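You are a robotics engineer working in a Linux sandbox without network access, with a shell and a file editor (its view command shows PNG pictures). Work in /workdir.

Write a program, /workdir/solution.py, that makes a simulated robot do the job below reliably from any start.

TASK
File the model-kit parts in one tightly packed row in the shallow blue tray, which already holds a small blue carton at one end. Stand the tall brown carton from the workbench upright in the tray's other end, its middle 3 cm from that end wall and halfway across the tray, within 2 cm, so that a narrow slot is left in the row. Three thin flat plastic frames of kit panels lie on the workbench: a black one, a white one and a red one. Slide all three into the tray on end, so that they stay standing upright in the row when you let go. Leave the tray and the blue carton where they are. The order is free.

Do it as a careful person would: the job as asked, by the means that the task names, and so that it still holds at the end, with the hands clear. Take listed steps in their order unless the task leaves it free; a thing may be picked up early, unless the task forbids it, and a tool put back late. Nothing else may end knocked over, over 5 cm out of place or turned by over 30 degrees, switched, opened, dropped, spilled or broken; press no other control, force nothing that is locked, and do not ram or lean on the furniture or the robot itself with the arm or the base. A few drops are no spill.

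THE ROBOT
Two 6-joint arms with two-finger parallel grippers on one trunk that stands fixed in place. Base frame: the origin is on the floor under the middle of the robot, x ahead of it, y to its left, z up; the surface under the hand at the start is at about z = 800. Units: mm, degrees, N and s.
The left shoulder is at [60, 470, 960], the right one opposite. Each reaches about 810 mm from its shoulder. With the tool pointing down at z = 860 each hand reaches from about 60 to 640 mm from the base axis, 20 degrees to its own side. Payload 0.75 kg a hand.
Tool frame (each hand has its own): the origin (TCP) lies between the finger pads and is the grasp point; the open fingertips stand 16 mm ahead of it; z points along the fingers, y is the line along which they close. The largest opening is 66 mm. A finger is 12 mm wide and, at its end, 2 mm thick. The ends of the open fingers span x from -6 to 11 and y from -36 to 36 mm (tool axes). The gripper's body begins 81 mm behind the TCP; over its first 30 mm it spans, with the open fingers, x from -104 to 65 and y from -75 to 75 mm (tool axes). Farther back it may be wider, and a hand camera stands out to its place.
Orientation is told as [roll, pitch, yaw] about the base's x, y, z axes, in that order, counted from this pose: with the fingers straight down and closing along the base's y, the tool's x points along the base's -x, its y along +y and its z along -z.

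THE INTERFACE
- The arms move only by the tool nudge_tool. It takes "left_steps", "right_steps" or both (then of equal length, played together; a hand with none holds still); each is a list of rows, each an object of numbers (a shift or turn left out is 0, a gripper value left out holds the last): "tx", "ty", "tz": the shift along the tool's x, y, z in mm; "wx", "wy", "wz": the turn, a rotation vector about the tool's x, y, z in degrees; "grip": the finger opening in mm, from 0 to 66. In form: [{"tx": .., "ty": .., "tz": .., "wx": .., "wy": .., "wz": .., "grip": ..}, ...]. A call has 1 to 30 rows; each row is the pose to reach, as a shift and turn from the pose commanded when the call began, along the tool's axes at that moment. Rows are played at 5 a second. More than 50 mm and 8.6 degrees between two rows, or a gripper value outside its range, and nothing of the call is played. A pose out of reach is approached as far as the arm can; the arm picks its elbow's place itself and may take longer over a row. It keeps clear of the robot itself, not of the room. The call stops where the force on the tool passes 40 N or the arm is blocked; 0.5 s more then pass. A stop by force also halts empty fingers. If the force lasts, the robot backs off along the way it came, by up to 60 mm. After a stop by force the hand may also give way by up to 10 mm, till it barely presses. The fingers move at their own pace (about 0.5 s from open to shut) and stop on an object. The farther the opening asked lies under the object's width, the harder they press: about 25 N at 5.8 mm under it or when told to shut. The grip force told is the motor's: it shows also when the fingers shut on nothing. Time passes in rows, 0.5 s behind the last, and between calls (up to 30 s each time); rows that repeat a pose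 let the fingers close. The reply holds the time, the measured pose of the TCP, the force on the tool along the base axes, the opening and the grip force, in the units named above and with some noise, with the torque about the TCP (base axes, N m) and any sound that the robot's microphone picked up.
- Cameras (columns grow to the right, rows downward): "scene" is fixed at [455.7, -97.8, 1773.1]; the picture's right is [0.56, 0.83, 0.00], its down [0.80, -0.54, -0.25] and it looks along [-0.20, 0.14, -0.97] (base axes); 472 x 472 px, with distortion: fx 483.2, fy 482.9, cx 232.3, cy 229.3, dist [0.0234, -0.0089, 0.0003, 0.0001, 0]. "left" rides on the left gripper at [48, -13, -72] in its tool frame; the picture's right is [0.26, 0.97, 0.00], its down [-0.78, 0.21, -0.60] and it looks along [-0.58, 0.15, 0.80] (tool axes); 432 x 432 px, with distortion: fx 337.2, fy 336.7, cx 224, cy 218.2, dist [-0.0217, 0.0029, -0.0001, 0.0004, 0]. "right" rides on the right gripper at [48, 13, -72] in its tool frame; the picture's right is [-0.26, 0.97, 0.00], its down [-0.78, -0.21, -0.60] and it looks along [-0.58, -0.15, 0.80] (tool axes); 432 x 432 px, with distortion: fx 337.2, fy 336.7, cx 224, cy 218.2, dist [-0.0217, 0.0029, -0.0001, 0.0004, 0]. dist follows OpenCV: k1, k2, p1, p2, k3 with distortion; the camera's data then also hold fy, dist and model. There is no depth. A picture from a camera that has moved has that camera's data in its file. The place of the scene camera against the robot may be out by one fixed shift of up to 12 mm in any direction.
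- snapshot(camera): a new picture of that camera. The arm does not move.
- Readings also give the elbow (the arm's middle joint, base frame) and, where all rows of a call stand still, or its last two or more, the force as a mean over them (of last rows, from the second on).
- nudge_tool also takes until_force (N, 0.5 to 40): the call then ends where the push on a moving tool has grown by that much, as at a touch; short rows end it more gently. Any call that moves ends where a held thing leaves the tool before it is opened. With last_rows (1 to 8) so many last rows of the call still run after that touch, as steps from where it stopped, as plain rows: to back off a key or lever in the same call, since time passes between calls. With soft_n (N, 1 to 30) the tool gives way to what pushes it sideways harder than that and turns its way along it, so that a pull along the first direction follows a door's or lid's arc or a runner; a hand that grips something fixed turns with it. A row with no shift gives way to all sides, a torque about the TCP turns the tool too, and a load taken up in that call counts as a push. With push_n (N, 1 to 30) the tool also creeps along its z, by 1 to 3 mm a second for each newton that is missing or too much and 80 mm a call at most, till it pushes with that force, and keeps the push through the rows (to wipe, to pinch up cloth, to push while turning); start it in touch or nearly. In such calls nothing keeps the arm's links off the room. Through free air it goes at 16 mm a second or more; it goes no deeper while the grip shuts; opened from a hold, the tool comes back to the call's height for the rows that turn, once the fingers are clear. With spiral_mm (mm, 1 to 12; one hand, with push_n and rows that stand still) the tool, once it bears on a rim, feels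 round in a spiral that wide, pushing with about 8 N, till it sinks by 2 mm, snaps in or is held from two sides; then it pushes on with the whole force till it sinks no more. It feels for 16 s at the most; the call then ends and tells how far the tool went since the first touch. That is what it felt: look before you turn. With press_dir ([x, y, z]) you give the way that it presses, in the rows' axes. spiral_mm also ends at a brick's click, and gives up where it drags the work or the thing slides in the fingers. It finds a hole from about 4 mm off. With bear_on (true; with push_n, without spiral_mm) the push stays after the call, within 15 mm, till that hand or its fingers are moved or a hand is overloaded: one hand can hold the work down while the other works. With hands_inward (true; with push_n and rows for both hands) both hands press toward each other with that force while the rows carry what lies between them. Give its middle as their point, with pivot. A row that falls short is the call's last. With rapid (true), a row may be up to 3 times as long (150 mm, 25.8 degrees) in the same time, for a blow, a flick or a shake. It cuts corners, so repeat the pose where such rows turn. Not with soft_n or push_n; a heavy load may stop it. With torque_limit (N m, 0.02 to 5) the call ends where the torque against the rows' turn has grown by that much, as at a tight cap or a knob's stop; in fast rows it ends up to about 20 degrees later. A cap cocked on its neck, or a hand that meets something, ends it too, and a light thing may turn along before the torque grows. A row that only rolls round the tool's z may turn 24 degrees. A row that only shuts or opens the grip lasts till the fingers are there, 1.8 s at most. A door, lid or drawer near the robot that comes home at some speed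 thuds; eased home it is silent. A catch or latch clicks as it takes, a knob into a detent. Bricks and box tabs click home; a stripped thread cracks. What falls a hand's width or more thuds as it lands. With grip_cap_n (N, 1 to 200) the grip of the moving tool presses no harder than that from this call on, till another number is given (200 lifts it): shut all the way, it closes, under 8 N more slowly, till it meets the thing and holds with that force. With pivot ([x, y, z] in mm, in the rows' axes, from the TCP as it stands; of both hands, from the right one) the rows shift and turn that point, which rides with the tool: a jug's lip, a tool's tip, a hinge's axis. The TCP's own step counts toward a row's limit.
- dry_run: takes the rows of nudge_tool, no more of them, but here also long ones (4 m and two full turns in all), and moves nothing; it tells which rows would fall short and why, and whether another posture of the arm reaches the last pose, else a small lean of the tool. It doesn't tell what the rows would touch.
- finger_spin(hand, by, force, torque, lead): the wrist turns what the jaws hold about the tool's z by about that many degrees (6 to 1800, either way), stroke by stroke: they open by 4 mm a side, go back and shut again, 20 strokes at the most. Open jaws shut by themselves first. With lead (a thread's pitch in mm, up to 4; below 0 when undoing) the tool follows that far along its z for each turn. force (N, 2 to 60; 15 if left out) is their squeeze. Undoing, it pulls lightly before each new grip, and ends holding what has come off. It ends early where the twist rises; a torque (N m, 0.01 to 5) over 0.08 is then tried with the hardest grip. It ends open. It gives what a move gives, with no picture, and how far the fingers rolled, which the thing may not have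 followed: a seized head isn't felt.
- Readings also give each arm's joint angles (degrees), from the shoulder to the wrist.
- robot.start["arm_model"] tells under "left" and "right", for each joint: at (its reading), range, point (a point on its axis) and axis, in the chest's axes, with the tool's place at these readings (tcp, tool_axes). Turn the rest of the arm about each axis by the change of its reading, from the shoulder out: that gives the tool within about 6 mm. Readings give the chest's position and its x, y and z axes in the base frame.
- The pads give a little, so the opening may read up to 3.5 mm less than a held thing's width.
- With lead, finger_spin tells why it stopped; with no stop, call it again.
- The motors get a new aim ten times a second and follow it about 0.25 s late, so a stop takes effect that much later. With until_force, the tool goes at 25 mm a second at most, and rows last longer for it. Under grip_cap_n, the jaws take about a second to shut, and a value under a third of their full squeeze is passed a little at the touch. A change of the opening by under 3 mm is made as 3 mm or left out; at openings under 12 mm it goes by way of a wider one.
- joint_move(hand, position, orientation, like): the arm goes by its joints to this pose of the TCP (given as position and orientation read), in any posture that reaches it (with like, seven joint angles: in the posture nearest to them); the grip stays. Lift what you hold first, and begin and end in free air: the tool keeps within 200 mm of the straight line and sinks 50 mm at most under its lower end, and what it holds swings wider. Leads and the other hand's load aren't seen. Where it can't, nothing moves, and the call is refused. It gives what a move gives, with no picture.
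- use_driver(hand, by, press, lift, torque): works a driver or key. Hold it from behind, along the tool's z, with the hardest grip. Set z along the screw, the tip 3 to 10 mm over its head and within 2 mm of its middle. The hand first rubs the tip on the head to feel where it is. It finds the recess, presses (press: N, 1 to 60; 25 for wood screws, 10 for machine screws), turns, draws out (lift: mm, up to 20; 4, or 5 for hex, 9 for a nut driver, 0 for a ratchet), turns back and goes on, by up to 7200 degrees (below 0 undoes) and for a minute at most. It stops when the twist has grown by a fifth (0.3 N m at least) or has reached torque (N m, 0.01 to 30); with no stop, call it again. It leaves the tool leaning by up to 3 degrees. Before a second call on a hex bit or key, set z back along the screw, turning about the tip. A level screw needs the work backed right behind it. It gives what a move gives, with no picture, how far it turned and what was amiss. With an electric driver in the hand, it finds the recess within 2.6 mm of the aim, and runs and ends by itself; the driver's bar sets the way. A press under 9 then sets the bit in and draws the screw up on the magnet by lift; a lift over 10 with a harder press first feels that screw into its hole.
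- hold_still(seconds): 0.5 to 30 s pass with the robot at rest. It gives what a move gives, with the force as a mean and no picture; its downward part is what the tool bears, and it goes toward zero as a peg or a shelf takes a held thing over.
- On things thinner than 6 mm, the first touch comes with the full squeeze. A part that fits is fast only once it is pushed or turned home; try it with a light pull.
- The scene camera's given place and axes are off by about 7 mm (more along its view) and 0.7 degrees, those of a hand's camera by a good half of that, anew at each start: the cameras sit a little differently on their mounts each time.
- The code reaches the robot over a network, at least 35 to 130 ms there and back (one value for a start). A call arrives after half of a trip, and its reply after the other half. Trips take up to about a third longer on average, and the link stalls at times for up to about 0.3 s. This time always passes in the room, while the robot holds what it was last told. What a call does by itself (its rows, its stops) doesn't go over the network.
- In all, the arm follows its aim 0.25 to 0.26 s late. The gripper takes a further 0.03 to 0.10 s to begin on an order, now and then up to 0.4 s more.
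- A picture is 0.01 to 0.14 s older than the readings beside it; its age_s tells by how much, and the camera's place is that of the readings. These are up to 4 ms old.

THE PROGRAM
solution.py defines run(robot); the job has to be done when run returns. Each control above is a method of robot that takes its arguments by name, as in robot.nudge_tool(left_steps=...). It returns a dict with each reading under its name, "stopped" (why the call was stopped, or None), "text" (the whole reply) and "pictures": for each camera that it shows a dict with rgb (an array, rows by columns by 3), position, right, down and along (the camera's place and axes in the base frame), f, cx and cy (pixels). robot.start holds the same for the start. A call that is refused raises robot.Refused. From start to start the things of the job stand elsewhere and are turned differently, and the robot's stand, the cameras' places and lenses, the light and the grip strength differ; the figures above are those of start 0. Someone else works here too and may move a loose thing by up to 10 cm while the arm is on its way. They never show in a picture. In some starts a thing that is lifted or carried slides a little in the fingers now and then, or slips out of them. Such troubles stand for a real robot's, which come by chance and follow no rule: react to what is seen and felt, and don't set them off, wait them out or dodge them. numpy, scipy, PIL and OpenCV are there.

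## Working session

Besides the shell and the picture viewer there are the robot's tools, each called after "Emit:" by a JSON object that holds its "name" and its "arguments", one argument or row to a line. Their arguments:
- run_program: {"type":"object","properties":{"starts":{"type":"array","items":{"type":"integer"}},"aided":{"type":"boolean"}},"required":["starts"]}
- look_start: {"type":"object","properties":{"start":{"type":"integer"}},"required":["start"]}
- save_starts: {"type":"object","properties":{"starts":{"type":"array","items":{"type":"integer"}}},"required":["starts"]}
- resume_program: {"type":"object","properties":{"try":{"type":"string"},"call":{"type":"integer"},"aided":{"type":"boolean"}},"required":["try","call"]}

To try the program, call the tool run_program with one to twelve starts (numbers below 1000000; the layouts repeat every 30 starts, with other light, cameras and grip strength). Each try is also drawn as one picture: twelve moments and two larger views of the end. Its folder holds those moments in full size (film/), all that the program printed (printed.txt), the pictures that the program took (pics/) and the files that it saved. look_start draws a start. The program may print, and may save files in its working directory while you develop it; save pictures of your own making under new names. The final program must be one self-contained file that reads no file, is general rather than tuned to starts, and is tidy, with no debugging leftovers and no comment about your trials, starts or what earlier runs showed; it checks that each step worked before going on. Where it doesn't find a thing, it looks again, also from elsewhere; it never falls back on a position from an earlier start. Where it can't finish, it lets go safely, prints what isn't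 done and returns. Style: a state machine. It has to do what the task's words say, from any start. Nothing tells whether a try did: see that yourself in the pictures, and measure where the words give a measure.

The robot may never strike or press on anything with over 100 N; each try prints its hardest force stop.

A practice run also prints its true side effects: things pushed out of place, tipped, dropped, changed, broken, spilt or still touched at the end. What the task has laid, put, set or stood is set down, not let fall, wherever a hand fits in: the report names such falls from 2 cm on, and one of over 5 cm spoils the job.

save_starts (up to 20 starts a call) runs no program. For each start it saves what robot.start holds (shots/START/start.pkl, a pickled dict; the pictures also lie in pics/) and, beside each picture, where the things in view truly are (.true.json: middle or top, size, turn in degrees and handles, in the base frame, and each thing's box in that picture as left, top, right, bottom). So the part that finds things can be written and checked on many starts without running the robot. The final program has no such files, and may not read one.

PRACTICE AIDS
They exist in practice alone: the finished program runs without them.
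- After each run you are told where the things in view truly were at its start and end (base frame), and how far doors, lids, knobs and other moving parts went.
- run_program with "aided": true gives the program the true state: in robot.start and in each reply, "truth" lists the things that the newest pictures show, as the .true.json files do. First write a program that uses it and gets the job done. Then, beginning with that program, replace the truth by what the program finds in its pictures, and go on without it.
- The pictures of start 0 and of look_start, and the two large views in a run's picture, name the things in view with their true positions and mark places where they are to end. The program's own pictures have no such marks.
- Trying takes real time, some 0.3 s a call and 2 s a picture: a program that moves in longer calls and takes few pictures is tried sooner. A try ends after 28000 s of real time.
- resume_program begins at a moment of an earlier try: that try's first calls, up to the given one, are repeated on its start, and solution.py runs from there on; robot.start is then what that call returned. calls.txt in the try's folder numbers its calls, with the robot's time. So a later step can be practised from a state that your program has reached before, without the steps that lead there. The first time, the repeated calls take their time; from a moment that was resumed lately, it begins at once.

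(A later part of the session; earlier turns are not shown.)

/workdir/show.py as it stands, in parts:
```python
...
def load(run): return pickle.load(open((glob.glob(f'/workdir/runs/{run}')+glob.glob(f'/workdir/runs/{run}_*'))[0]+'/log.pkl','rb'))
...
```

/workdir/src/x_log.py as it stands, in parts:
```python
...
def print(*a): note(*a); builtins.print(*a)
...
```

```bash
cd /workdir && cat src/e_job.py src/x_log.py
```

```text
# ---------------------------------------------------------------- the job

MOST_TROUBLES = 6
GRIP_WIDTH = {"brown": 50.0, **dict.fromkeys(FRAMES, 55.0)}
GRIP_FORCE = {"brown": 15, **dict.fromkeys(FRAMES, 10)}
BLUE_TOP = [(x, y - 30, 74) for x in (-12, 0, 12) for y in (-15, 0, 15)]


def levelled(view, T, height):
    """The pose slid along the line of sight to its known height, and set level."""
    eye = view.T[:3, 3]
    return shift(*eye + (T[:3, 3] - eye) * (height - eye[2]) / (T[2, 3] - eye[2])) @ turn(z=yaw_of(T))


def lean_of(T):
    return np.degrees(np.arccos(np.clip(T[2, 2], -1, 1)))


class Job:
    """The state machine: each state is a method that returns the next state, or raises Trouble."""

    def __init__(self, robot):
        self.robot = robot
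        self.arms = [Arm(robot, hand) for hand in HANDS]
        self.filer = self.helper = None
        self.where = {}         # poses of the things seen, in the base frame
        self.row = {}           # poses of the things that stand in the tray, in the tray's frame
        self.scene, self.scene_error = None, np.zeros(3)
        self.step, self.hold = None, None
        self.troubles = 0

    def run(self):
        states = {State.SURVEY: self.survey, State.INSPECT: self.inspect,
                  State.PLAN: self.plan, State.GRASP: self.grasp, State.LAY_DOWN: self.lay_down,
                  State.STAND_CARTON: self.stand_carton, State.FILE_FRAME: self.file_frame,
                  State.RECOVER: self.recover}
        state = State.SURVEY
        while state is not State.FINISH:
            try:
                note('STATE', state.name)
                state = states[state]()
            except (Trouble, self.robot.Refused) as trouble:
                print(f"{state.name}: {trouble}")
                self.troubles += 1
                state = State.RECOVER if self.troubles < MOST_TROUBLES else State.FINISH
        self.finish()

    # ---- states

    def survey(self):
        """Park the arms and find the things in the scene camera's picture."""
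        for arm in self.arms:
            self.park(arm)
        view = self.scene = View(self.robot.snapshot(camera="scene")["pictures"]["scene"])
        view.T = shift(*-self.scene_error) @ view.T
        before, self.where = self.where, {}
        if "tray" in before:
            fit = view.locate(TRAY, "blue", before["tray"], 2, 0.7, solids(before, "tray"))
            self.set_tray(levelled(view, fit.T, BENCH) if fit.good else before["tray"])
        self.find_missing(view, 0.7)
        return State.PLAN if self.filer else State.INSPECT

    def inspect(self):
        """Look at the tray from close by, with the hand on the blue carton's side."""
        tray = self.where["tray"]
        self.filer, self.helper = sorted(self.arms, key=lambda arm: arm.shoulder @ tray[:3, 1])
        self.watch_tray()
        error = self.filer.offset * (1, 1, 0)
        self.scene_error += error
        self.filer.offset -= error
        self.scene.T = shift(*-error) @ self.scene.T
        self.where = {name: shift(*-error) @ T for name, T in self.where.items()}
        return State.PLAN

    def plan(self):
        """Choose the next pick and place."""
        loose = [name for name in FRAMES if name in self.where and name not in self.row]
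        if "brown" not in self.row:
            step = best(self.clearing_step(name) for name in loose) or best(carton_steps(self.helper, self.where))
        else:
            step = best(step for name in loose for step in filing_steps(self.filer, self.where, name))
            if not step or step.rating < 0.45:
                step = best([step, *(self.relay(name) for name in loose)])
        self.step = step
        if step: note('step', step.name, step.arm.hand, step.then.name, step.rating, int(np.degrees(np.arcsin(step.grasp[0, 2]))), None if step.target is None else six(step.target)[[0, 1, 5]].astype(int))
        return State.GRASP if step else State.FINISH

    def grasp(self):
        """Close in on the thing under the hand camera's guidance, grip it and lift it."""
        step, arm, name = self.step, self.step.arm, self.step.name
        if step.then is State.STAND_CARTON:
            self.watch_tray()
        else:
            self.park(self.helper if arm is self.filer else self.filer)
        self.travel(arm, viewpoint(step, self.where))
        self.sight(arm, arm.look(), name, 12, 4)
        self.travel(arm, step.source @ shift(z=45 if name == "brown" else 28) @ step.grasp)
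        hover = step.source @ shift(z=26 if name == "brown" else 9)
        for _ in range(5):
            self.sight(arm, arm.look(), name, 4, 2)
            miss = inv(hover) @ arm.tool @ inv(step.grasp)
            note('miss', six(miss))
            if np.all(np.abs(miss[:3, 3]) < (2.5, 1.5, 4)) and np.all(np.abs(rotvec(miss)) < (0.8, 2, 1.5)):
                break
            arm.settle(hover, inv(step.grasp), (1.5, 1.0, 3.0))
        if name == "brown":
            arm.line(step.source @ step.grasp)
        else:
            self.touch_bench()
        arm.grip(0, GRIP_FORCE[name])
        self.hold = inv(arm.tool) @ step.source
        for _ in range(3):
            if arm.gap > GRIP_WIDTH[name] + 1:      # the fingertips drag on the bench
                arm.line(shift(z=0.7) @ arm.tool)
                arm.grip(0, GRIP_FORCE[name])
        self.check_grip()
        arm.line(shift(z=35 if name == "brown" else 25) @ arm.tool)
        del self.where[name]
        self.check_hold()
        return step.then

    def lay_down(self):
        """Carry the thing to its spot on the bench and set it down."""
        arm, target = self.step.arm, self.step.target
        self.travel(arm, shift(z=28) @ target @ inv(self.hold))
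        self.check_hold()
        arm.line(shift(z=8) @ target @ inv(self.hold))
        arm.touch_down(35)
        note('down', six(inv(target) @ arm.tool @ self.hold))
        self.let_go(OPEN)
        arm.line(shift(z=40) @ arm.tool)
        return State.SURVEY

    def stand_carton(self):
        """Lower the carton into the tray's free end, against the end wall, while the other hand watches."""
        arm, target = self.step.arm, self.step.target

        def place(y, z):
            return shift(*self.where["tray"][:3, :3] @ (0, y, z)) @ target
        self.travel(arm, place(0, 42) @ inv(self.hold))
        for z in (33, 28):
            self.watch_carton()
            arm.settle(place(-4.5, z), self.hold, (1.2, 1.5, 3))
        self.watch_carton()
        arm.settle(place(-4.5, 13), self.hold, (1.5, 2, 3))
        self.watch_carton()
        arm.line(place(2, 7) @ inv(self.hold), place(4.5, -4) @ inv(self.hold), mm=2)
        arm.touch_down(12)
        self.watch_carton()
        self.let_go(60)
        arm.line(shift(z=45) @ arm.tool)
        arm.grip(OPEN)
        self.park(arm)
        self.watch_carton(False)
        return State.SURVEY

    def file_frame(self):
        """Hang the frame over the blue carton, sweep it up to the row and slide it down."""
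        arm, name, tray = self.step.arm, self.step.name, self.where["tray"]
        back = self.row["brown"][1, 3] - 25 - THICKNESS * (len(self.row) - 0.5) - 0.7
        square = turn(z=wrap(yaw_of(self.row["brown"]), 180))
        self.travel(arm, tray @ shift(0, -14, 118) @ inv(self.hold @ FOOT))
        self.watch_foot(10, 4)
        for y, z in ((-10, 84), (back, 84), (back, 62), (back, 35), (back, 12), (back, 4)):
            goal = tray @ shift(0, y, z) @ square
            if z > 80:
                arm.settle(goal, self.hold @ FOOT, (1.5, 0.8, 3))
            else:
                arm.line(goal @ inv(self.hold @ FOOT), mm=5)
            foot = self.watch_foot(2, 0.3)
        self.let_go(OPEN)
        arm.line(shift(*-18 * tray[:3, 1]) @ shift(z=12) @ arm.tool)
        arm.line(shift(*-10 * tray[:3, 1]) @ shift(z=25) @ arm.tool)
        view = arm.look()
        self.where[name] = tray @ foot @ inv(FOOT)
        self.sight(arm, view, "tray", 3, 1.5)
        fit = view.locate(FRAME, name, self.where[name], 3, 3, solids(self.where, name)[:2])
        note('filed', six(inv(tray) @ fit.T @ FOOT))
        self.row[name] = inv(tray) @ self.where[name]
        return State.SURVEY

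    def recover(self):
        """Get the working hand clear."""
        if self.step:
            arm = self.step.arm
            if self.hold is not None and abs(arm.gap - GRIP_WIDTH[self.step.name]) < 4:
                return State.FINISH
            self.let_go(OPEN)
            arm.line(shift(z=40) @ arm.tool)
        return State.SURVEY

    def finish(self):
        undone = [name for name in ("brown", *FRAMES) if name not in self.row]
        print("Not in the row: " + ", ".join(undone) if undone else "The row is complete.")

    # ---- looking

    def set_tray(self, tray):
        self.where.update(tray=tray, **{name: tray @ T for name, T in self.row.items()})

    def find_missing(self, view, degrees):
        for name, height, rim in [*((name, BENCH + THICKNESS / 2, 1) for name in FRAMES),
                                  ("tray", BENCH, 25), ("brown", BENCH, 90)]:
            if name in self.where:
                continue
            fit = view.find(SHAPES[name], "blue" if name == "tray" else name, height, rim, degrees, solids(self.where))
            if fit and name == "tray":
                lit = view.channels[..., 0] * view.colours["blue"]
                end = max(both_ways(fit.T), key=lambda T: view.at(lit, view.project(apply(T, BLUE_TOP))).mean())
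                fit = view.locate(TRAY, "blue", end, 2, degrees)
            if fit:
                view.ignore(apply(fit.T, SHAPES[name].edges[:, 0]))
                self.where[name] = levelled(view, fit.T, height)
                note(name, six(self.where[name])[[0, 1, 5]].astype(int), fit.edges, float(fit.colour))

    def sight(self, arm, view, name, mm, degrees):
        """Find a resting thing in the hand camera's view, and correct the arm's pose by it."""
        others = solids(self.where, name)
        if self.hold is not None:
            others.append((SOLIDS[self.step.name], self.step.arm.tool @ self.hold))
        fit = view.locate(SHAPES[name], "blue" if name == "tray" else name, self.where[name], mm, degrees, others)
        if not fit.good:
            raise Trouble(f"the {arm.hand} camera does not see the {name} one where it was")
        arm.correct(self.where[name] @ inv(fit.T) @ arm.tool)
        view.T = arm.tool @ arm.mount
        note(*((rotvec(arm.lean),) if np.max(mm) > 8 else ()), arm.offset)

    def watch_tray(self):
        arm, tray = self.filer, self.where["tray"]
        self.travel(arm, tray @ shift(0, -120, 255) @ turn(z=-90) @ tilted(-62) @ shift(*-arm.mount[:3, 3]))
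        self.sight(arm, arm.look(), "tray", 14, 4)

    def watch_carton(self, held=True):
        """Measure the carton against the tray with the watching hand's camera."""
        arm = self.step.arm
        view = self.filer.look()
        if not held: self.where["brown"] = self.step.target
        self.sight(self.filer, view, "tray", 1.5, 0.5)
        fit = view.locate(BROWN, "brown", arm.tool @ self.hold if held else self.step.target, (6, 6, 2 if held else 0.2), 3, solids(self.where, "brown"))
        if not fit.good:
            raise Trouble("the brown carton is not to be seen over the tray")
        note('carton', six(inv(self.step.target) @ fit.T), arm.force)
        if held:
            arm.correct(fit.T @ inv(self.hold))
        else:
            self.row["brown"] = inv(self.where["tray"]) @ fit.T

    def watch_foot(self, mm, degrees):
        """The pose of the held frame's foot in the tray's frame."""
        arm = self.step.arm
        self.sight(arm, self.check_hold(), "tray", mm, degrees)
        foot = inv(self.where["tray"]) @ arm.tool @ self.hold @ FOOT
        note('foot', six(foot), arm.force)
        return foot

    def check_grip(self):
        if abs(self.step.arm.gap + 1 - GRIP_WIDTH[self.step.name]) > 3:
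            raise Trouble(f"the {self.step.name} one is not between the fingers")

    def check_hold(self):
        """Make sure the thing is still held, and see how a frame now sits in the fingers."""
        arm, name = self.step.arm, self.step.name
        self.check_grip()
        if name == "brown":
            return None
        view = arm.look()
        fit = view.locate(FRAME, name, arm.tool @ self.hold, 2, 2, [(TRAY, self.where["tray"])])
        self.hold = inv(arm.tool) @ fit.T
        note('hold', six(self.step.grasp @ self.hold), arm.gap)
        return view

    # ---- planning

    def relay(self, name):
        def is_bare(points):
            wood = self.scene.at(self.scene.colours["wood"], self.scene.project(points)) > 0.3
            return np.mean(wood | (FRAME_SLAB.distance(apply(inv(self.where[name]), points)) < 8)) > 0.93
        return relay_step(self.arms, self.filer, self.where, name, is_bare)

    def clearing_step(self, name):
        """Moving a frame away first, if the brown carton in the tray would hem it in."""
        later = {**self.where, "brown": self.where["tray"] @ CARTON_PLACE}
        then = best([*lifting_steps(self.arms, later, name), *filing_steps(self.filer, later, name)])
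        if then and then.rating > 0.5:
            return None
        now = self.relay(name)
        return now if best([then, now]) is now else None

    # ---- moving

    def go(self, arm, joints):
        if np.abs(joints - arm.joints).max() < 1:
            return
        points = GRIPPER
        if self.hold is not None and arm is self.step.arm:
            points = np.vstack([points, apply(self.hold, SOLIDS[self.step.name].edges[:, 0])])
        arm.follow(route(arm, joints, [*obstacles(self.where), (BENCH_TOP, np.eye(4))], points))

    def travel(self, arm, T):
        self.go(arm, arm.solve(T))

    def park(self, arm):
        self.go(arm, arm.rest)
        arm.correct(arm.reading)

    def touch_bench(self):
        """Lower the open fingertips onto the bench beside the frame."""
        step, arm = self.step, self.step.arm
        before = np.inf
        for _ in range(3):
            arm.line(step.source @ shift(z=-0.5) @ step.grasp, mm=5)
            self.sight(arm, arm.look(), step.name, 2, 1.5)
            height = (inv(step.source) @ arm.tool)[2, 3] - step.grasp[2, 3]
            note('touch', six(inv(step.source) @ arm.tool @ inv(step.grasp)), height, arm.force)
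            if height < 1.6 or height > before - 0.3:
                return
            before = height

    def let_go(self, opening):
        self.step.arm.grip(opening)
        self.hold = None


def run(robot):
    Job(robot).run()

# ---- development logging (not part of the final program)
import pickle, traceback, builtins
LOG = []
class Logged:
    def __init__(s, robot):
        s.robot = robot; s.start = robot.start; s.Refused = robot.Refused; s.n = 0
        LOG.append(('call', 'start', {}, robot.start, 0))
    def __getattr__(s, n):
        f = getattr(s.robot, n)
        def g(**k):
            r = f(**k); s.n += 1
            rr = dict(r)
            if 'truth' in rr: rr['truth'] = [t for t in rr['truth'] if any(w in t['name'] for w in ('ballast', 'sprue', 'diodes', 'parts tray'))]
            LOG.append(('call', n, k, rr, s.n)); return r
        return g
def note(*a):
    with np.printoptions(precision=1, suppress=True, linewidth=200):
        LOG.append(('note', ' '.join(('%.2f' % x) if isinstance(x, float) else str(x) for x in a)))
def six(T): return np.r_[T[:3, 3], rotvec(T)]
def _name(shape): return [k for k, v in globals().items() if v is shape][:1] or [[(m, 2 * h) for m, h in zip(shape.middle, shape.half)]]
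_init, _locate, _mask = View.__init__, View.locate, View.mask_fingers
def _init2(s, picture, camera=None):
    _init(s, picture, camera); s.rec = dict(picture=picture, T=s.T, mask=None)
def _mask2(s, tool, gap):
    _mask(s, tool, gap); s.rec['mask'] = (inv(s.T) @ tool, gap)
def _locate2(s, shape, colour, guess, mm, degrees, others=(), **k):
    f = _locate(s, shape, colour, guess, mm, degrees, others, **k)
    LOG.append(('fit', s.rec, s.T, _name(shape)[0], colour, guess, mm, degrees, [(_name(a)[0], T) for a, T in others], f.T, f.edges, f.colour, f.spread))
    return f
View.__init__, View.locate, View.mask_fingers = _init2, _locate2, _mask2
def print(*a): note(*a); builtins.print(*a)
_run = run
def run(robot):
    try: _run(Logged(robot))
    except Exception: print(traceback.format_exc()[-700:])
    finally: pickle.dump(LOG, open('log.pkl', 'wb'))
```

```bash
cd /workdir && cat show.py tr.py cl.py ed.py dev.py && cat src/exp4.py src/exp5.py && ls runs && cat shots/0/*scene*.true.json 2>/dev/null | head -c 2500; ls shots/0 shots/0/*
```

```text
from dev import *
def shp(n): return globals()[n] if isinstance(n,str) else Shape(n,4,clear_of_round_corners)
def load(run): return pickle.load(open((glob.glob(f'/workdir/runs/{run}')+glob.glob(f'/workdir/runs/{run}_*'))[0]+'/log.pkl','rb'))
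def mkview(e):
    v=View(e[1]['picture'],e[2])
    if e[1]['mask']: v.mask_fingers(e[2]@e[1]['mask'][0],e[1]['mask'][1])
    return v
def pics(L):
    P=[]
    for e in L:
        if e[0]=='call' and e[1]=='snapshot': P.append([e[3]['pictures'][e[2]['camera']],[],e[4],e[3].get('truth')])
        if e[0]=='fit':
            for p in P:
                if p[0] is e[1]['picture']: p[1].append(e)
    return P
def text(L,fits=True):
    k=-1; out=[]; cur=''; n=0; scene=False
    for e in L:
        if e[0]=='call' and e[1]=='snapshot':
            out.append(cur); k+=1; n=e[4]; cur=f'#{k} c{n}'; scene=e[2]['camera']=='scene'
        if e[0]=='call' and e[3].get('stopped'): cur+=f' STOP {e[4]} {e[3]["stopped"]}'
        if e[0]=='note': cur+=' | '+e[1]
        if e[0]=='fit' and fits and not scene: cur+=f' <{e[4]} {e[10]:.2f} {e[11]:.2f}>'
    import re
    return [re.sub(r'\s+',' ',o).replace('[ ','[').replace('STATE ','') for o in out+[cur]]
if __name__=='__main__':
    L=load(sys.argv[1])
    if len(sys.argv)==2: print('\n'.join(text(L)))
    elif sys.argv[2][0]=='t': print('\n'.join(eval('text(L)[1:]['+sys.argv[2][1:]+']')))
    else:
        P=pics(L); ims=[]; ids=eval('np.r_['+sys.argv[2]+']'); sc=float(sys.argv[3]) if len(sys.argv)>3 else 1
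        for i in ids[ids<len(P)]:
            p,fs,n,_=P[i]
            if fs:
                v=mkview(fs[-1]); last={(str(e[3]),e[4]):e for e in fs}; fs=list(last.values())
                im=draw(v,[(shp(e[3]),v.T@inv(e[2])@e[9]) for e in fs],sc,f'#{i} '+' '.join('%.2f'%e[10] for e in fs))
            else: im=draw(View(p),[],sc,f'#{i}')
            ims.append(cv2.resize(im,(int(432*sc),)*2))
        mont(ims,min(len(ims),int(4.4/sc)),'/workdir/m1.png')
from show import *
L=load(sys.argv[1]); a,b=int(sys.argv[2]),int(sys.argv[3]); last={}; k=-1
for e in L:
    if e[0]=='call':
        if e[1]=='snapshot': k+=1
        if not a<=k<=b: continue
        r=e[3]; o=''
        if e[1]=='nudge_tool':
            key=[x for x in e[2] if 'steps' in x][0]; h=key[:-6]
            if 'grip' in e[2][key][0]: o+=f" grip {e[2][key][0]['grip']} -> {r[h+'_finger_gap']} {r[h+'_finger_force']}N"
            extra=[l for l in r['text'].split('\n') if not l.startswith(('time','left_','right_','chest','left joints','right joints','truth'))]
            if extra: o+=' '+str(extra)[:200]
        if e[1]=='snapshot':
          for t in r.get('truth',[]):
            if 'centre' not in t: continue
            n={'box of model ballast':'B','box of model diodes':'D','parts tray':'T'}.get(t['name'],'f'); v=(n,*[int(x) for x in t['centre']],int(t['yaw']),t['tilt'])
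            if v not in last: last[v]=1; o+=' '+' '.join(map(str,v))+';'
        if o: print(f'#{k} c{e[4]}',o)
from show import *
L=load(sys.argv[1]); h=sys.argv[2]; ids=eval('np.r_['+sys.argv[3]+']')
for e in L:
    if e[0]=='call' and e[4] in ids and h+'_position' in e[3]:
        r=e[3]; print(e[4],e[1][:5],len(e[2].get(h+'_steps',[])),r['time'],r[h+'_position'],r[h+'_orientation'],r[h+'_force'],r[h+'_finger_gap'],r[h+'_finger_force'],[l for l in r['text'].split('\n') if 'sound' in l or 'heard' in l])
def sub(f,a,b):
    f='/workdir/src/'+f; s=open(f).read(); assert s.count(a)==1,(s.count(a),a); open(f,'w').write(s.replace(a,b))
def between(f,a,b,new):
    f='/workdir/src/'+f; s=open(f).read(); i=s.index(a); j=s.index(b,i+1); open(f,'w').write(s[:i]+new+s[j:])
import pickle, json, glob, time, sys
for f in sorted(glob.glob('/workdir/src/[a-z]_*.py')):
    if not f.split('/')[-1].startswith(('x_','z_')): exec(compile(open(f).read(),f,'exec'))
from mont import mont
np.set_printoptions(precision=1,suppress=True,linewidth=200)
def rpose(r,h): return pose(Rotation.from_euler('xyz', r[h+'_orientation'], degrees=True).as_matrix() @ FINGERS_DOWN, r[h+'_position'])
def draw(v,bodies,sc=1.5,label=''):
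    im=cv2.resize(np.uint8(np.clip(v.rgb,0,255)),None,fx=sc,fy=sc,interpolation=cv2.INTER_CUBIC)
    for i,(sh,T) in enumerate(bodies):
        p,n,s,o=v.visible_edges(sh,T,[b for j,b in enumerate(bodies) if j!=i])
        for q,w in zip(v.project(apply(T,p)),o):
            cv2.circle(im,tuple(np.int32(((q+.5)*sc-.5)*16)),12,(0,255,0) if w>.5 else (255,0,255),-1,cv2.LINE_AA,4)
    cv2.putText(im,label,(4,16),0,.5,(0,0,0),3); cv2.putText(im,label,(4,16),0,.5,(255,255,255),1)
    return im
def true_poses(things):
    out={}
    things=[t for t in things if 'centre' in t]
    for t in things:
        c=t['centre']
        if 'ballast' in t['name']: out['brown']=shift(c[0],c[1],c[2]-45)@turn(z=t['yaw'])
        if 'diodes' in t['name']: out['blue']=shift(c[0],c[1],804)@turn(z=t['yaw']+90)
        if 'parts tray' in t['name']: out['tray']=shift(c[0],c[1],800)@turn(z=t['yaw']+90)
    fr=sorted([t for t in things if 'sprue' in t['name']],key=lambda t:t['centre'][1])
    for n,t in zip(('black','white','red'),fr): out[n]=shift(*t['centre'][:2],801.5)@turn(z=t['yaw']+90)
    return out
def truth(i): return true_poses(json.load(open(f'/workdir/shots/{i%30}/pics/000_scene.true.json'))['things'])
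def shot(i): return pickle.load(open(f'/workdir/shots/{i}/start.pkl','rb'))
def six(T): return np.r_[T[:3,3],rotvec(T)]
def tr(robot):
    t=robot.snapshot(camera='right')['truth']
    print([(x['name'][-4:],x['centre'][1:],x['yaw'],x['tilt']) for x in t if 'centre' in x and any(w in x['name'] for w in ('ballast','diodes','parts tray'))])
def run(robot):
    robot.start['arm_model']=MODEL
    global fit_camera_mount
    fit_camera_mount=lambda *a:(np.eye(4),1); robot.start['pictures']={'left':0}
    L=Arm(robot,'left'); L.slack=np.array([0,-.2,.1,0,0,0])
    L.line(shift(z=-7.5)@L.tool); tr(robot); T=L.tool
    for y in (6,10,14):
        L.line(shift(y=y)@T,2); tr(robot)
    L.line(shift(y=20,z=-3)@T,2); tr(robot)
    L.line(shift(y=-5,z=0)@T,2); tr(robot)
    L.line(shift(y=-12,z=0)@T,2); tr(robot)
def tr(robot,r,tag):
    t=robot.snapshot(camera='right')['truth']
    print(tag,r['right_position'][1:],r['right_force'][2],[(*map(int,x['centre'][1:]),x['tilt']) for x in t if 'centre' in x and any(w in x['name'] for w in ('sprue',))][1:])
def step(robot,c,tag,n=1):
    r=robot.nudge_tool(right_steps=[dict(zip(("tx", "ty", "tz", "wx", "wy", "wz"), map(float, np.r_[c[:3, 3],rotvec(c)]*(k+1)/n))) for k in range(n)]); tr(robot,r,tag)
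def run(robot):
    R=Rotation.from_euler('xyz',robot.start['right_orientation'],degrees=True).as_matrix()@FINGERS_DOWN
    B=lambda *v: shift(*R.T@np.array(v,float))
    print([np.round(R@[row[k] for k in ('tx','ty','tz')],1).tolist() for row in ROWS])
    for k in range(4): step(robot,B(0,0,-3),'dn')
    for k in range(8): step(robot,B(0,0,-8),'dn8',4)
003_start0
004_start0
004_start11
004_start5
005_start0
006_start0
007_start0
008_start0
009_start0
009_start9
010_start0
011_start0
shots/0/start.pkl

shots/0:
pics
start.pkl

shots/0/pics:
000_left.json
000_left.png
000_left.true.json
000_right.json
000_right.png
000_right.true.json
000_scene.json
000_scene.png
000_scene.true.json
```

View /workdir/start0/pics/000_scene.png

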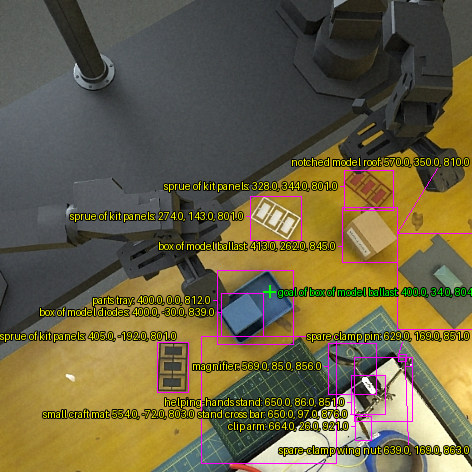

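```bash
cd /workdir && export OMP_NUM_THREADS=1 && python3 show.py 009_start0 | tail -75 | cut -c1-230
```

```text
#0 c4 | white [279 128 24] 1.00 0.86 | red [334 329 13] 1.00 0.97 | black [412 -208 145] 0.99 0.92 | tray [407 -14 0] 0.68 0.90 | brown [418 248 0] 0.98 0.83 | INSPECT
#1 c8 <blue 0.96 0.85> | [0.7 4.4 -2.1] [9.8 -14.7 1.7] | PLAN | step brown left STAND_CARTON 1.00 25 [397 37 0] | GRASP
#2 c11 <blue 0.94 0.81> | [0.7 4.5 -2. ] [-0.1 -0.2 1.9]
#3 c14 <brown 0.94 1.00> | [-2. 0.6 0.2] [-9.9 -1.1 1.7]
#4 c17 <brown 0.28 0.13> | GRASP: the left camera does not see the brown one where it was | RECOVER | SURVEY
#5 c23 | white [269 143 24] 1.00 0.89 | red [324 344 13] 1.00 0.95 | black [402 -193 145] 1.00 0.92 | brown [400 171 -1] 0.81 0.87 | PLAN | step brown left STAND_CARTON 1.00 25 [397 37 0] | GRASP
#6 c27 <blue 0.93 0.82> | [0.5 4.4 -2.1] [-0.3 -0.6 2.1]
#7 c31 <brown 0.92 1.00> | [-1.9 1.1 0.1] [-10.3 -0.4 1.9]
#8 c34 <brown 0.89 0.97> | [-9.7 1.9 -0.5] | miss [-0.3 3.5 21.3 1. 0.8 0.5]
#9 c38 <brown 0.95 1.00> | [-9.1 3.5 -0.9] | miss [2. -0.9 -0.2 -1.1 -0.5 0.3]
#10 c41 <brown 0.95 1.00> | [-9. 3.4 -0.9] | miss [-1.8 -1. 1. -0.4 0.4 0.1] | STAND_CARTON
#11 c47 <blue 0.92 0.78> | [-0.4 -0.9 1.3] <brown 0.69 0.72> | carton [1.4 3.1 38.6 -0.3 0.5 -0.6] [-11. 19.9 -4.5]
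#12 c50 <blue 0.91 0.76> | [-0.3 -1.3 1. ] <brown 0.70 0.70> | carton [-1. -2.5 33.6 0.5 0.2 0. ] [-9.9 20.1 -3.7]
#13 c53 <blue 0.91 0.75> | [-0.4 -1.3 0.7] <brown 0.64 0.73> | carton [0.9 -4.5 26.5 0. -0. -0.2] [2.2 -4.1 6.3]
#14 c56 <blue 0.88 0.73> | [-0.4 -1.7 0.7] <brown 0.65 0.78> | carton [1.1 -4.6 14.7 -0.1 -0. -0.4] [2. -4.6 5.9]
#15 c61 <blue 0.90 0.74> | [-2.9 -2.2 0.7] <brown 0.61 0.75> | carton [1.6 3.7 -2.4 -0. 0.2 -0. ] [1.9 -8.5 12.3]
#16 c68 <blue 0.89 0.74> | [-2.7 -2.1 0.9] <brown 0.85 0.87> | carton [1.2 1.2 0. 0.3 0.1 0. ] [12.3 2.4 5.2] | SURVEY
#17 c71 | white [269 143 24] 1.00 0.85 | red [324 344 13] 1.00 0.95 | black [402 -193 145] 1.00 0.93 | PLAN | step black right FILE_FRAME 0.97 29 None | GRASP
#18 c75 <black 0.95 0.86> | [-0.1 1.2 -4.9] [-1.2 -4.3 0.2]
#19 c78 <black 0.87 0.83> | [-0.1 -4.2 1.2] | miss [-2.9 1.7 20.5 1.5 -0.3 0.6]
#20 c83 <black 0.81 0.85> | [-0.2 -4.2 1.2] | miss [0.4 -0.1 0.1 -0.1 -0.2 -0.3]
#21 c86 <black 0.77 0.89> | [-0.1 -4.5 1.4] | touch [-2.8 0.6 0.6 -0.3 1.4 0. ] 1.55 [2.1 0.3 8.3]
#22 c90 <black 0.73 0.94> | hold [4. -0.3 -0.6 0.1 -1.6 0. ] 54.30 | FILE_FRAME
#23 c95 <black 0.70 0.97> | hold [3.8 -0.1 -0.5 -0. -1.4 0. ] 54.30 <blue 0.86 0.80> | [0.6 4.5 -1.9] [-1.7 -1.7 0.5] | foot [-4.9 -9.9 117.8 2.2 2.5 2.1] [14.9 10.7 -3.6]
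#24 c100 <black 0.71 0.97> | hold [3.5 -0.1 -0.4 0. -1.2 0.1] 54.30 <blue 0.97 0.94> | [-1.7 -0.9 0.9] | foot [-0.1 -8.8 85.2 0.2 0. -0.3] [2.9 0.3 -7.2]
#25 c104 <black 0.73 0.98> | hold [3.7 -0.1 -0.4 0. -1.5 0. ] 54.30 <blue 0.95 0.93> | [-1.7 0.8 1. ] | foot [1.3 11.2 83. -1.3 -0.3 0.1] [2.8 -0.8 5.8]
#26 c107 <black 0.72 0.98> | hold [3.5 -0.1 -0. 0.1 -1.8 0.1] 54.30 <blue 0.91 0.95> | [-1.3 -0.6 6.2] | foot [2. 8.9 66.5 0.1 0.2 0.2] [0.7 2.1 5.4]
#27 c110 <black 0.76 0.95> | hold [3.2 -0.1 -0.1 0.1 -1.4 -0. ] 54.30 <blue 0.97 0.97> | [-0.8 0.1 4.9] | foot [1.4 10.5 32.8 0.1 0.2 -0.4] [2.4 -1. 5. ]
#28 c113 <black 0.83 0.93> | hold [3.5 -0. 0. -0.1 -1.9 -0.1] 54.30 <blue 0.96 0.98> | [-0.8 -0.5 2.2] | foot [2.1 9.6 9.6 -0.5 -0.4 -0.2] [3. 0.6 5.7]
#29 c116 <black 0.67 0.93> | hold [2.7 -0.1 1. 0.2 -3.4 -0. ] 54.30 <blue 0.96 0.99> | [-0.6 -0.6 2.6] | foot [-1.5 9. 4.1 -1.6 0.1 0. ] [-1.2 0.4 5.3]
#30 c121 <blue 0.87 0.94> | [-0.8 -1.4 2.4] <black 0.79 0.90> | filed [-1.5 11.2 4.6 0.3 0. -0. ] | SURVEY
#31 c124 | white [270 143 24] 1.00 0.85 | red [324 344 13] 1.00 0.95 | PLAN | step white left LAY_DOWN 0.93 0 [314 180 59] | GRASP
#32 c128 <white 0.92 0.98> | [-1.9 1.7 1. ] [-8.3 -1.1 0.8]
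#33 c131 <white 0.92 0.94> | [-7.4 -0.9 0.5] | miss [1.5 -0.1 18.6 0. -0.3 0.2]
#34 c134 <white 0.92 0.94> | [-7.3 -0.6 0.6] | miss [0.3 1. 0.4 0.2 0. 0.4]
#35 c137 <white 0.92 0.92> | [-7.2 -0.6 0.5] | touch [0.5 0.2 0.8 0.1 -0.2 -0.1] 0.74 [2.8 -3.2 5.9]
#36 c141 <white 0.92 0.96> | hold [-0.4 0.1 0. 0. 0.3 0.2] 54.30 | LAY_DOWN
#37 c144 <white 0.92 0.93> | hold [-0.4 0.1 0.1 -0. 0.3 0.2] 54.30 | down [-1.4 -1.3 0.4 -0.5 0.2 -0. ] | SURVEY
#38 c155 | white [316 178 59] 1.00 0.88 | red [324 344 13] 1.00 0.94 | PLAN | step white right FILE_FRAME 0.97 29 None | GRASP
#39 c160 <white 0.92 0.94> | [0.5 2.4 -4.4] [-0.7 -5.6 -5.8]
#40 c163 <white 0.91 0.97> | [-0.7 -5.4 -5.9] | miss [-0.2 -2.3 19.9 0.2 0.1 0.1]
#41 c168 <white 0.93 0.87> | [-0.6 -5.6 -6.1] | miss [0.5 0.8 0. -0.2 -0. -0.1]
#42 c171 <white 0.88 0.85> | [-0.5 -5.9 -5.9] | touch [-0.4 0. 0.7 0.3 -0.2 0.2] 0.62 [-0.9 2.7 7.5]
#43 c175 <white 0.86 0.94> | hold [1.7 0.2 -0.3 0.6 0.5 0.1] 54.30 | FILE_FRAME STOP 176 stopped in row 6 (right hand): the held thing left the tool; the commanded pose is now the measured one | FILE_FRAME: the right arm stopped s
#44 c181 | white [310 174 60] 1.00 0.84 | red [324 344 13] 1.00 0.95 | PLAN | step white right FILE_FRAME 0.97 29 None | GRASP
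#45 c185 <white 0.88 0.98> | [0.3 1.6 -4.5] [-1.8 -5.1 -6.3]
#46 c188 <white 0.91 0.96> | [-0.7 -5.5 -6. ] | miss [0.7 -1.8 18.1 0.8 0.3 0.1]
#47 c192 <white 0.93 0.86> | [-0.6 -5.6 -5.8] | miss [0.5 0.2 -0.4 0.1 0. -0.2]
#48 c195 <white 0.88 0.84> | [-0.5 -5.7 -6.1] | touch [-0. 0.3 0.4 -0.1 0.1 -0. ] 0.45 [-0.2 -0.3 5.7]
#49 c199 <white 0.88 0.96> | hold [0.3 -0.7 -0.2 0.2 0. -1.2] 54.30 | FILE_FRAME
#50 c203 <white 0.78 0.89> | hold [0.6 -0.7 -1.5 -0.1 1.4 -1. ] 54.30 <blue 0.94 0.84> | [-0.6 4.4 -2.7] [-0.7 1.8 -0.3] | foot [0.1 -6. 124.8 0.7 1.8 1.7] [12.9 12.7 -2.1]
#51 c208 <white 0.78 0.89> | hold [4.4 -0.1 -1.3 0.2 1.2 -0.1] 54.30 <blue 0.95 0.93> | [-0.3 2.5 0.4] | foot [2.5 -9.3 83.5 -0.2 -1.1 -0.7] [3.1 -0.3 -7.1]
#52 c214 <white 0.81 0.87> | hold [4. -0.2 -0.7 0.2 0.7 -0.1] 54.30 <blue 0.94 0.91> | [-0.3 1.5 0.2] | foot [2.4 5.7 83.8 -0.4 -0.1 -0.4] [2.2 0.6 -8.9]
#53 c217 <white 0.83 0.75> | hold [4. -0.2 -0.6 0.1 0.7 -0.1] 54.30 <blue 0.97 0.93> | [0.2 2.1 0.8] | foot [-0.1 8.5 62.1 -0.3 0. -0.1] [2.6 0.1 5.7]
#54 c220 <white 0.86 0.59> | hold [0.9 -0.2 1.3 -0.1 -1.5 -0.2] 54.30 <blue 0.97 0.96> | [0.5 1.1 1.3] | foot [1.3 3.4 38.1 -2.2 0.1 0.4] [1.4 0.6 4.9]
#55 c223 <white 0.92 0.31> | hold [1.1 -0.3 1.3 -0.3 -1.8 -0.6] 54.30 <blue 0.97 0.96> | [1. 0.3 2.2] | foot [-0.3 7.7 12. 0.1 0.5 0.3] [-2. -2. 4.]
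#56 c226 <white 0.87 0.23> | hold [0.9 -0.2 1.3 -0.1 -1.5 -0.2] 54.30 <blue 0.96 0.97> | [1.3 -0.1 2.8] | foot [2.7 7.4 5.2 0.5 -0.3 -0.2] [2.8 0.6 4.8]
#57 c231 <blue 0.86 0.94> | [0.3 -2. 5.7] <white 0.73 0.63> | filed [2.4 10.5 10.2 8.1 0.1 -0.6] | SURVEY
#58 c234 | red [324 344 13] 1.00 0.96 | PLAN | step red left LAY_DOWN 0.84 0 [314 180 59] | GRASP
#59 c237 <red 0.91 1.00> | [-2.3 0.4 1.2] [-6.6 -2.4 0.2]
#60 c240 <red 0.90 1.00> | [-6.3 -1.4 0.1] | miss [-2.2 3.1 13.7 0.6 1.2 0.4]
#61 c243 <red 0.93 1.00> | [-6. -0.9 -0.1] | miss [-0.7 1.5 -2.1 0.4 0.3 0.1]
#62 c246 <red 0.92 1.00> | [-6. -0.8 -0.1] | touch [-0.4 1.1 0.1 0.3 0.3 0.1] 0.13 [3. -0.8 11.3]
#63 c250 <red 0.92 1.00> | hold [0.3 0.1 0.2 -0.1 -0.3 0.2] 54.30 | LAY_DOWN
#64 c253 <red 0.92 1.00> | hold [0.3 0.1 -0. -0.1 0.3 0.1] 54.30 | down [-0.7 2.9 0.2 0.7 0. -0.1] | SURVEY
#65 c262 | red [311 180 59] 0.99 0.92 | PLAN | step red right FILE_FRAME 0.97 29 None | GRASP
#66 c266 <red 0.90 1.00> | [0.5 2.1 -4. ] [-0.2 -6.2 -5.7]
#67 c269 <red 0.87 1.00> | [-0.2 -5.6 -5.9] | miss [-0.6 -2.5 20.1 0.1 0.2 -0. ]
#68 c273 <red 0.88 1.00> | [0.3 -6.1 -6.2] | miss [-0.2 -0.9 -0.4 -0.4 -0. 0.3]
#69 c276 <red 0.86 1.00> | [-0. -6.4 -5.6] | touch [0.6 0.4 0.9 0. -0.3 0.2] 0.66 [4.4 13.7 9.6]
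#70 c280 <red 0.78 1.00> | hold [0. -0.1 -0.9 -0.1 0. -0.1] 54.30 | FILE_FRAME
#71 c284 <red 0.77 0.99> | hold [0.4 -0.1 -1.1 0.1 -0.1 -0. ] 54.30 <blue 0.92 0.80> | [-0.3 4.4 -2.8] [-0.9 0.9 -0.8] | foot [-4.2 -7.1 123. -0.5 1.9 1.2] [14.4 12.4 -2.8]
#72 c288 <red 0.78 0.95> | hold [0.5 -0. -1.1 0.1 -0.3 0. ] 54.30 <blue 0.91 0.93> | [-0.5 0.5 0.8] | foot [1.3 -11. 83.6 -0.1 -0.4 0.1] [12.4 10.2 -3.9]
#73 c292 <red 0.82 0.99> | hold [-0. -0.1 -0.7 -0. -0.3 -0. ] 54.30 <blue 0.94 0.92> | [-0.2 -0.8 0.9] | foot [1.4 5.2 84.9 0.4 -0.5 0.2] [2.7 -0.1 6.4] STOP 293 stopped in row 6 (right hand): the held thing left the tool; the com
#74 c298 | PLAN | Not in the row: red
```

```bash
cd /workdir && export OMP_NUM_THREADS=1 && python3 show.py 009_start0 '52,54,56,57,71,73' 1.2
```

```text
(no output)
```

View /workdir/m1.png

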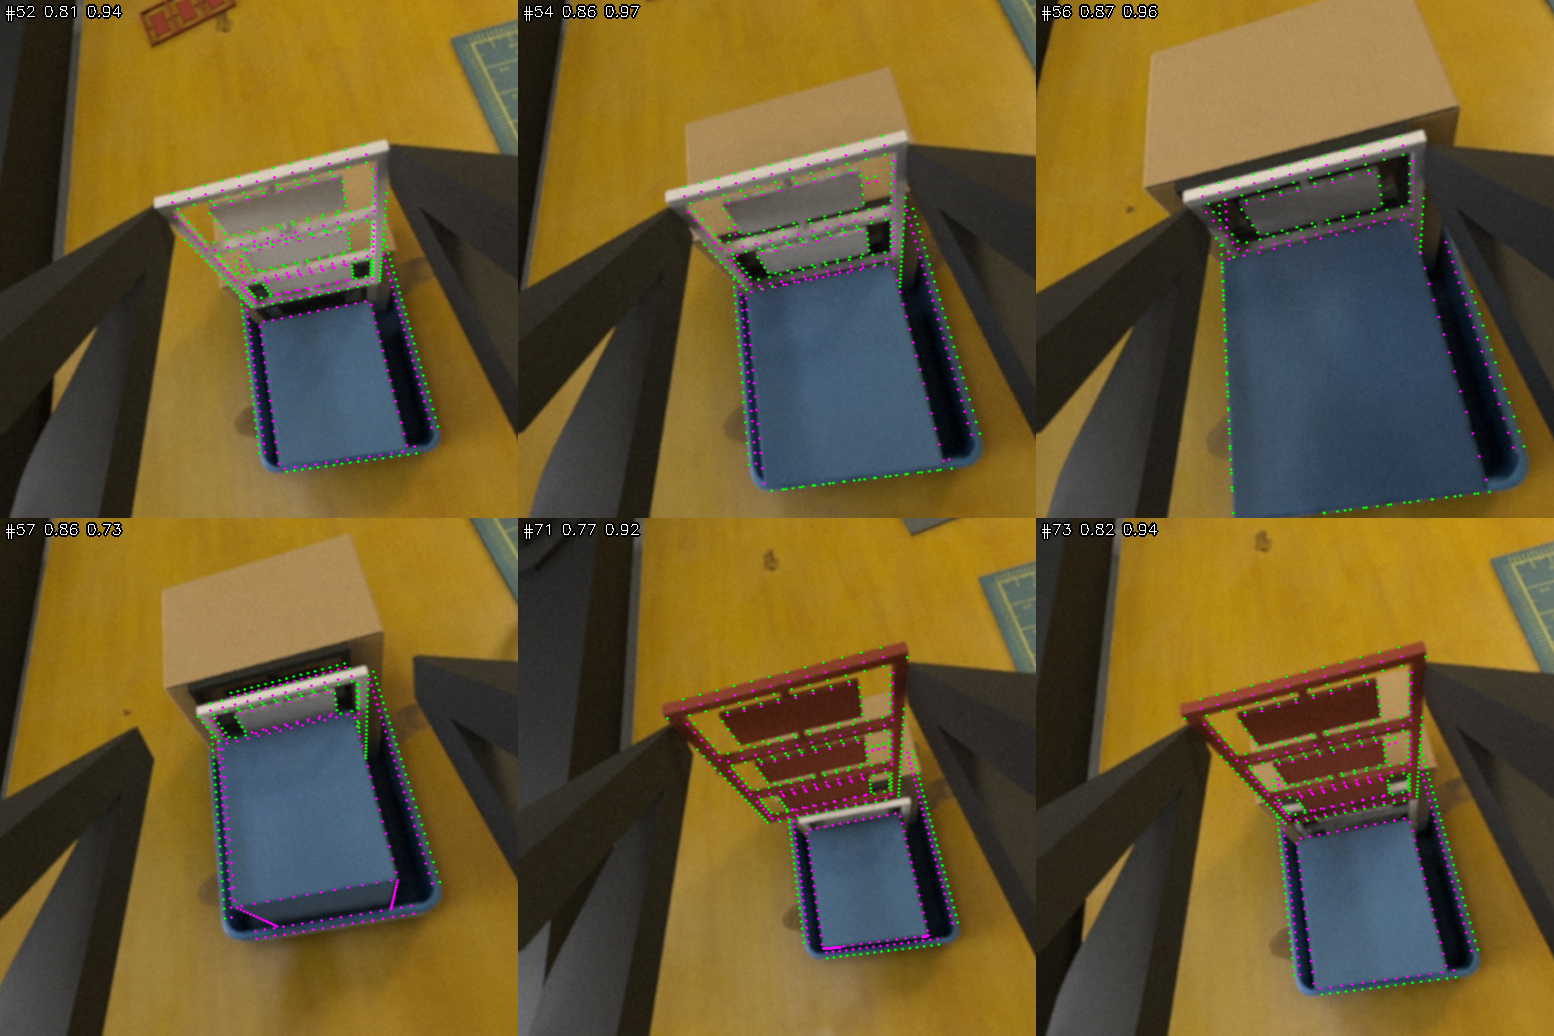

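```bash
cd /workdir && export OMP_NUM_THREADS=1 && cat runs/010_start0/printed.txt | head -30; cat runs/011_start0/printed.txt | head -30; sed -n 286,296p runs/009_start0/calls.txt | cut -c1-200; python3 - <<'E'
from show import *
L=load('009_start0')
for e in L:
    if e[0]=='call' and e[4] in (288,292): print(e[3].keys()); print(e[3]['truth'])
E
```

```text
[-9.7, 968.8] [-4.4, 7.5] 54.3 [('st', 403, 38, 849, 0, 0), ('ls', 402, 11, 849, -180, 90), ('ls', 405, 8, 849, -180, 90), ('ls', 403, 6, 931, -180, 89)]
[-8.6, 968.4] [-0.8, 8.6] 54.3 [('st', 403, 38, 849, 0, 0), ('ls', 402, 11, 849, -180, 90), ('ls', 405, 8, 849, -180, 90), ('ls', 403, 6, 931, -180, 89)]
[-7.7, 968.3] [-0.3, 10.8] 54.3 [('st', 403, 38, 849, 0, 0), ('ls', 402, 11, 849, -180, 90), ('ls', 405, 8, 849, -180, 90), ('ls', 403, 7, 931, -180, 88)]
[-8.7, 955.4] [-0.2, 4.8] 54.6 [('st', 403, 38, 849, 0, 0), ('ls', 402, 11, 849, -180, 90), ('ls', 405, 8, 849, -180, 90), ('ls', 403, -5, 920, -180, 70)]
[-8.2, 953.1] [-0.8, 7.6] 54.3 [('st', 403, 38, 849, 0, 0), ('ls', 402, 11, 849, -180, 90), ('ls', 405, 8, 849, -180, 90), ('ls', 403, -4, 917, -180, 71)]
[-7.6, 952.9] [0.2, 8.5] 54.3 [('st', 403, 38, 849, 0, 0), ('ls', 402, 11, 849, -180, 90), ('ls', 405, 8, 849, -180, 90), ('ls', 403, -4, 916, -180, 71)]
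[[0.5, 0.2, -2.9], [0.4, 0.4, -6.7], [0.3, 0.6, -10.1], [0.2, 0.9, -14.8], [0.1, 1.1, -18.6], [0.2, 1.4, -21.3]]
dn [-9.8, 969.0] 6.5 [(8, 849, 90), (6, 931, 90)]
dn [-9.4, 968.7] 7.6 [(8, 849, 90), (6, 931, 89)]
dn [-8.6, 968.7] 9.1 [(8, 849, 90), (6, 931, 89)]
dn [-8.2, 968.4] 10.8 [(8, 849, 90), (7, 931, 88)]
dn8 [-9.0, 950.9] 6.4 [(8, 849, 90), (-5, 916, 70)]
dn8 [-7.1, 949.3] 9.5 [(8, 849, 90), (-4, 916, 68)]
dn8 [-6.9, 936.8] 7.2 [(-14, 849, 97), (-10, 910, 52)]
dn8 [-7.2, 926.9] 6.4 [(-20, 849, 93), (-15, 904, 40)]
dn8 [-8.2, 917.6] 6.7 [(-18, 849, 90), (-18, 898, 30)]
dn8 [-8.0, 909.9] 6.9 [(-19, 849, 91), (-20, 896, 17)]
dn8 [-8.3, 903.3] 5.8 [(-20, 849, 92), (-21, 896, 2)]
dn8 [-6.9, 902.2] 11.3 [(-19, 849, 92), (-20, 895, 0)]
286 432.3 s nudge_tool
287 433.4 s hold_still
288 433.4 s snapshot
289 435.3 s nudge_tool
290 436.1 s nudge_tool
291 437.1 s hold_still
292 437.1 s snapshot
293 440.2 s nudge_tool
294 441.6 s nudge_tool
295 443.6 s nudge_tool
296 448.1 s nudge_tool
dict_keys(['stopped', 'text', 'taken', 'truth', 'pictures'])
[{'name': 'box of model ballast', 'centre': [403.0, 38.0, 849.0], 'size': [75.0, 50.0, 90.0], 'yaw': 0.0, 'tilt': 0, 'foot_top_z': [804.0, 894.0]}, {'name': 'sprue of kit panels', 'centre': [402.0, 11.0, 849.0], 'size': [55.0, 90.0, 3.0], 'yaw': -180.0, 'tilt': 90, 'foot_top_z': [804.0, 894.0]}, {'name': 'sprue of kit panels', 'centre': [405.0, 4.0, 849.0], 'size': [55.0, 90.0, 3.0], 'yaw': 180.0, 'tilt': 94, 'foot_top_z': [804.0, 894.0]}, {'name': 'sprue of kit panels', 'centre': [403.0, -11.0, 931.0], 'size': [55.0, 90.0, 3.0], 'yaw': -180.0, 'tilt': 91, 'foot_top_z': [886.0, 976.0]}, {'name': 'box of model diodes', 'centre': [402.0, -29.0, 839.0], 'size': [60.0, 50.0, 70.0], 'yaw': -90.0, 'tilt': 0, 'foot_top_z': [804.0, 874.0]}, {'name':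 'parts tray', 'centre': [402.0, 1.0, 812.0], 'size': [130.0, 90.0, 25.0], 'yaw': -90.0, 'tilt': 0, 'foot_top_z': [800.0, 825.0]}]
dict_keys(['stopped', 'text', 'taken', 'truth', 'pictures'])
[{'name': 'box of model ballast', 'centre': [403.0, 38.0, 849.0], 'size': [75.0, 50.0, 90.0], 'yaw': 0.0, 'tilt': 0, 'foot_top_z': [804.0, 894.0]}, {'name': 'sprue of kit panels', 'centre': [402.0, 11.0, 849.0], 'size': [55.0, 90.0, 3.0], 'yaw': -180.0, 'tilt': 90, 'foot_top_z': [804.0, 894.0]}, {'name': 'sprue of kit panels', 'centre': [405.0, 8.0, 849.0], 'size': [55.0, 90.0, 3.0], 'yaw': -180.0, 'tilt': 90, 'foot_top_z': [804.0, 894.0]}, {'name': 'sprue of kit panels', 'centre': [403.0, 5.0, 931.0], 'size': [55.0, 90.0, 3.0], 'yaw': -180.0, 'tilt': 90, 'foot_top_z': [886.0, 976.0]}, {'name': 'box of model diodes', 'centre': [402.0, -29.0, 839.0], 'size': [60.0, 50.0, 70.0], 'yaw': -90.0, 'tilt': 0, 'foot_top_z': [804.0, 874.0]}, {'name': 'parts tray', 'centre': [402.0, 1.0, 812.0], 'size': [130.0, 90.0, 25.0], 'yaw': -90.0, 'tilt': 0, 'foot_top_z': [800.0, 825.0]}]
```

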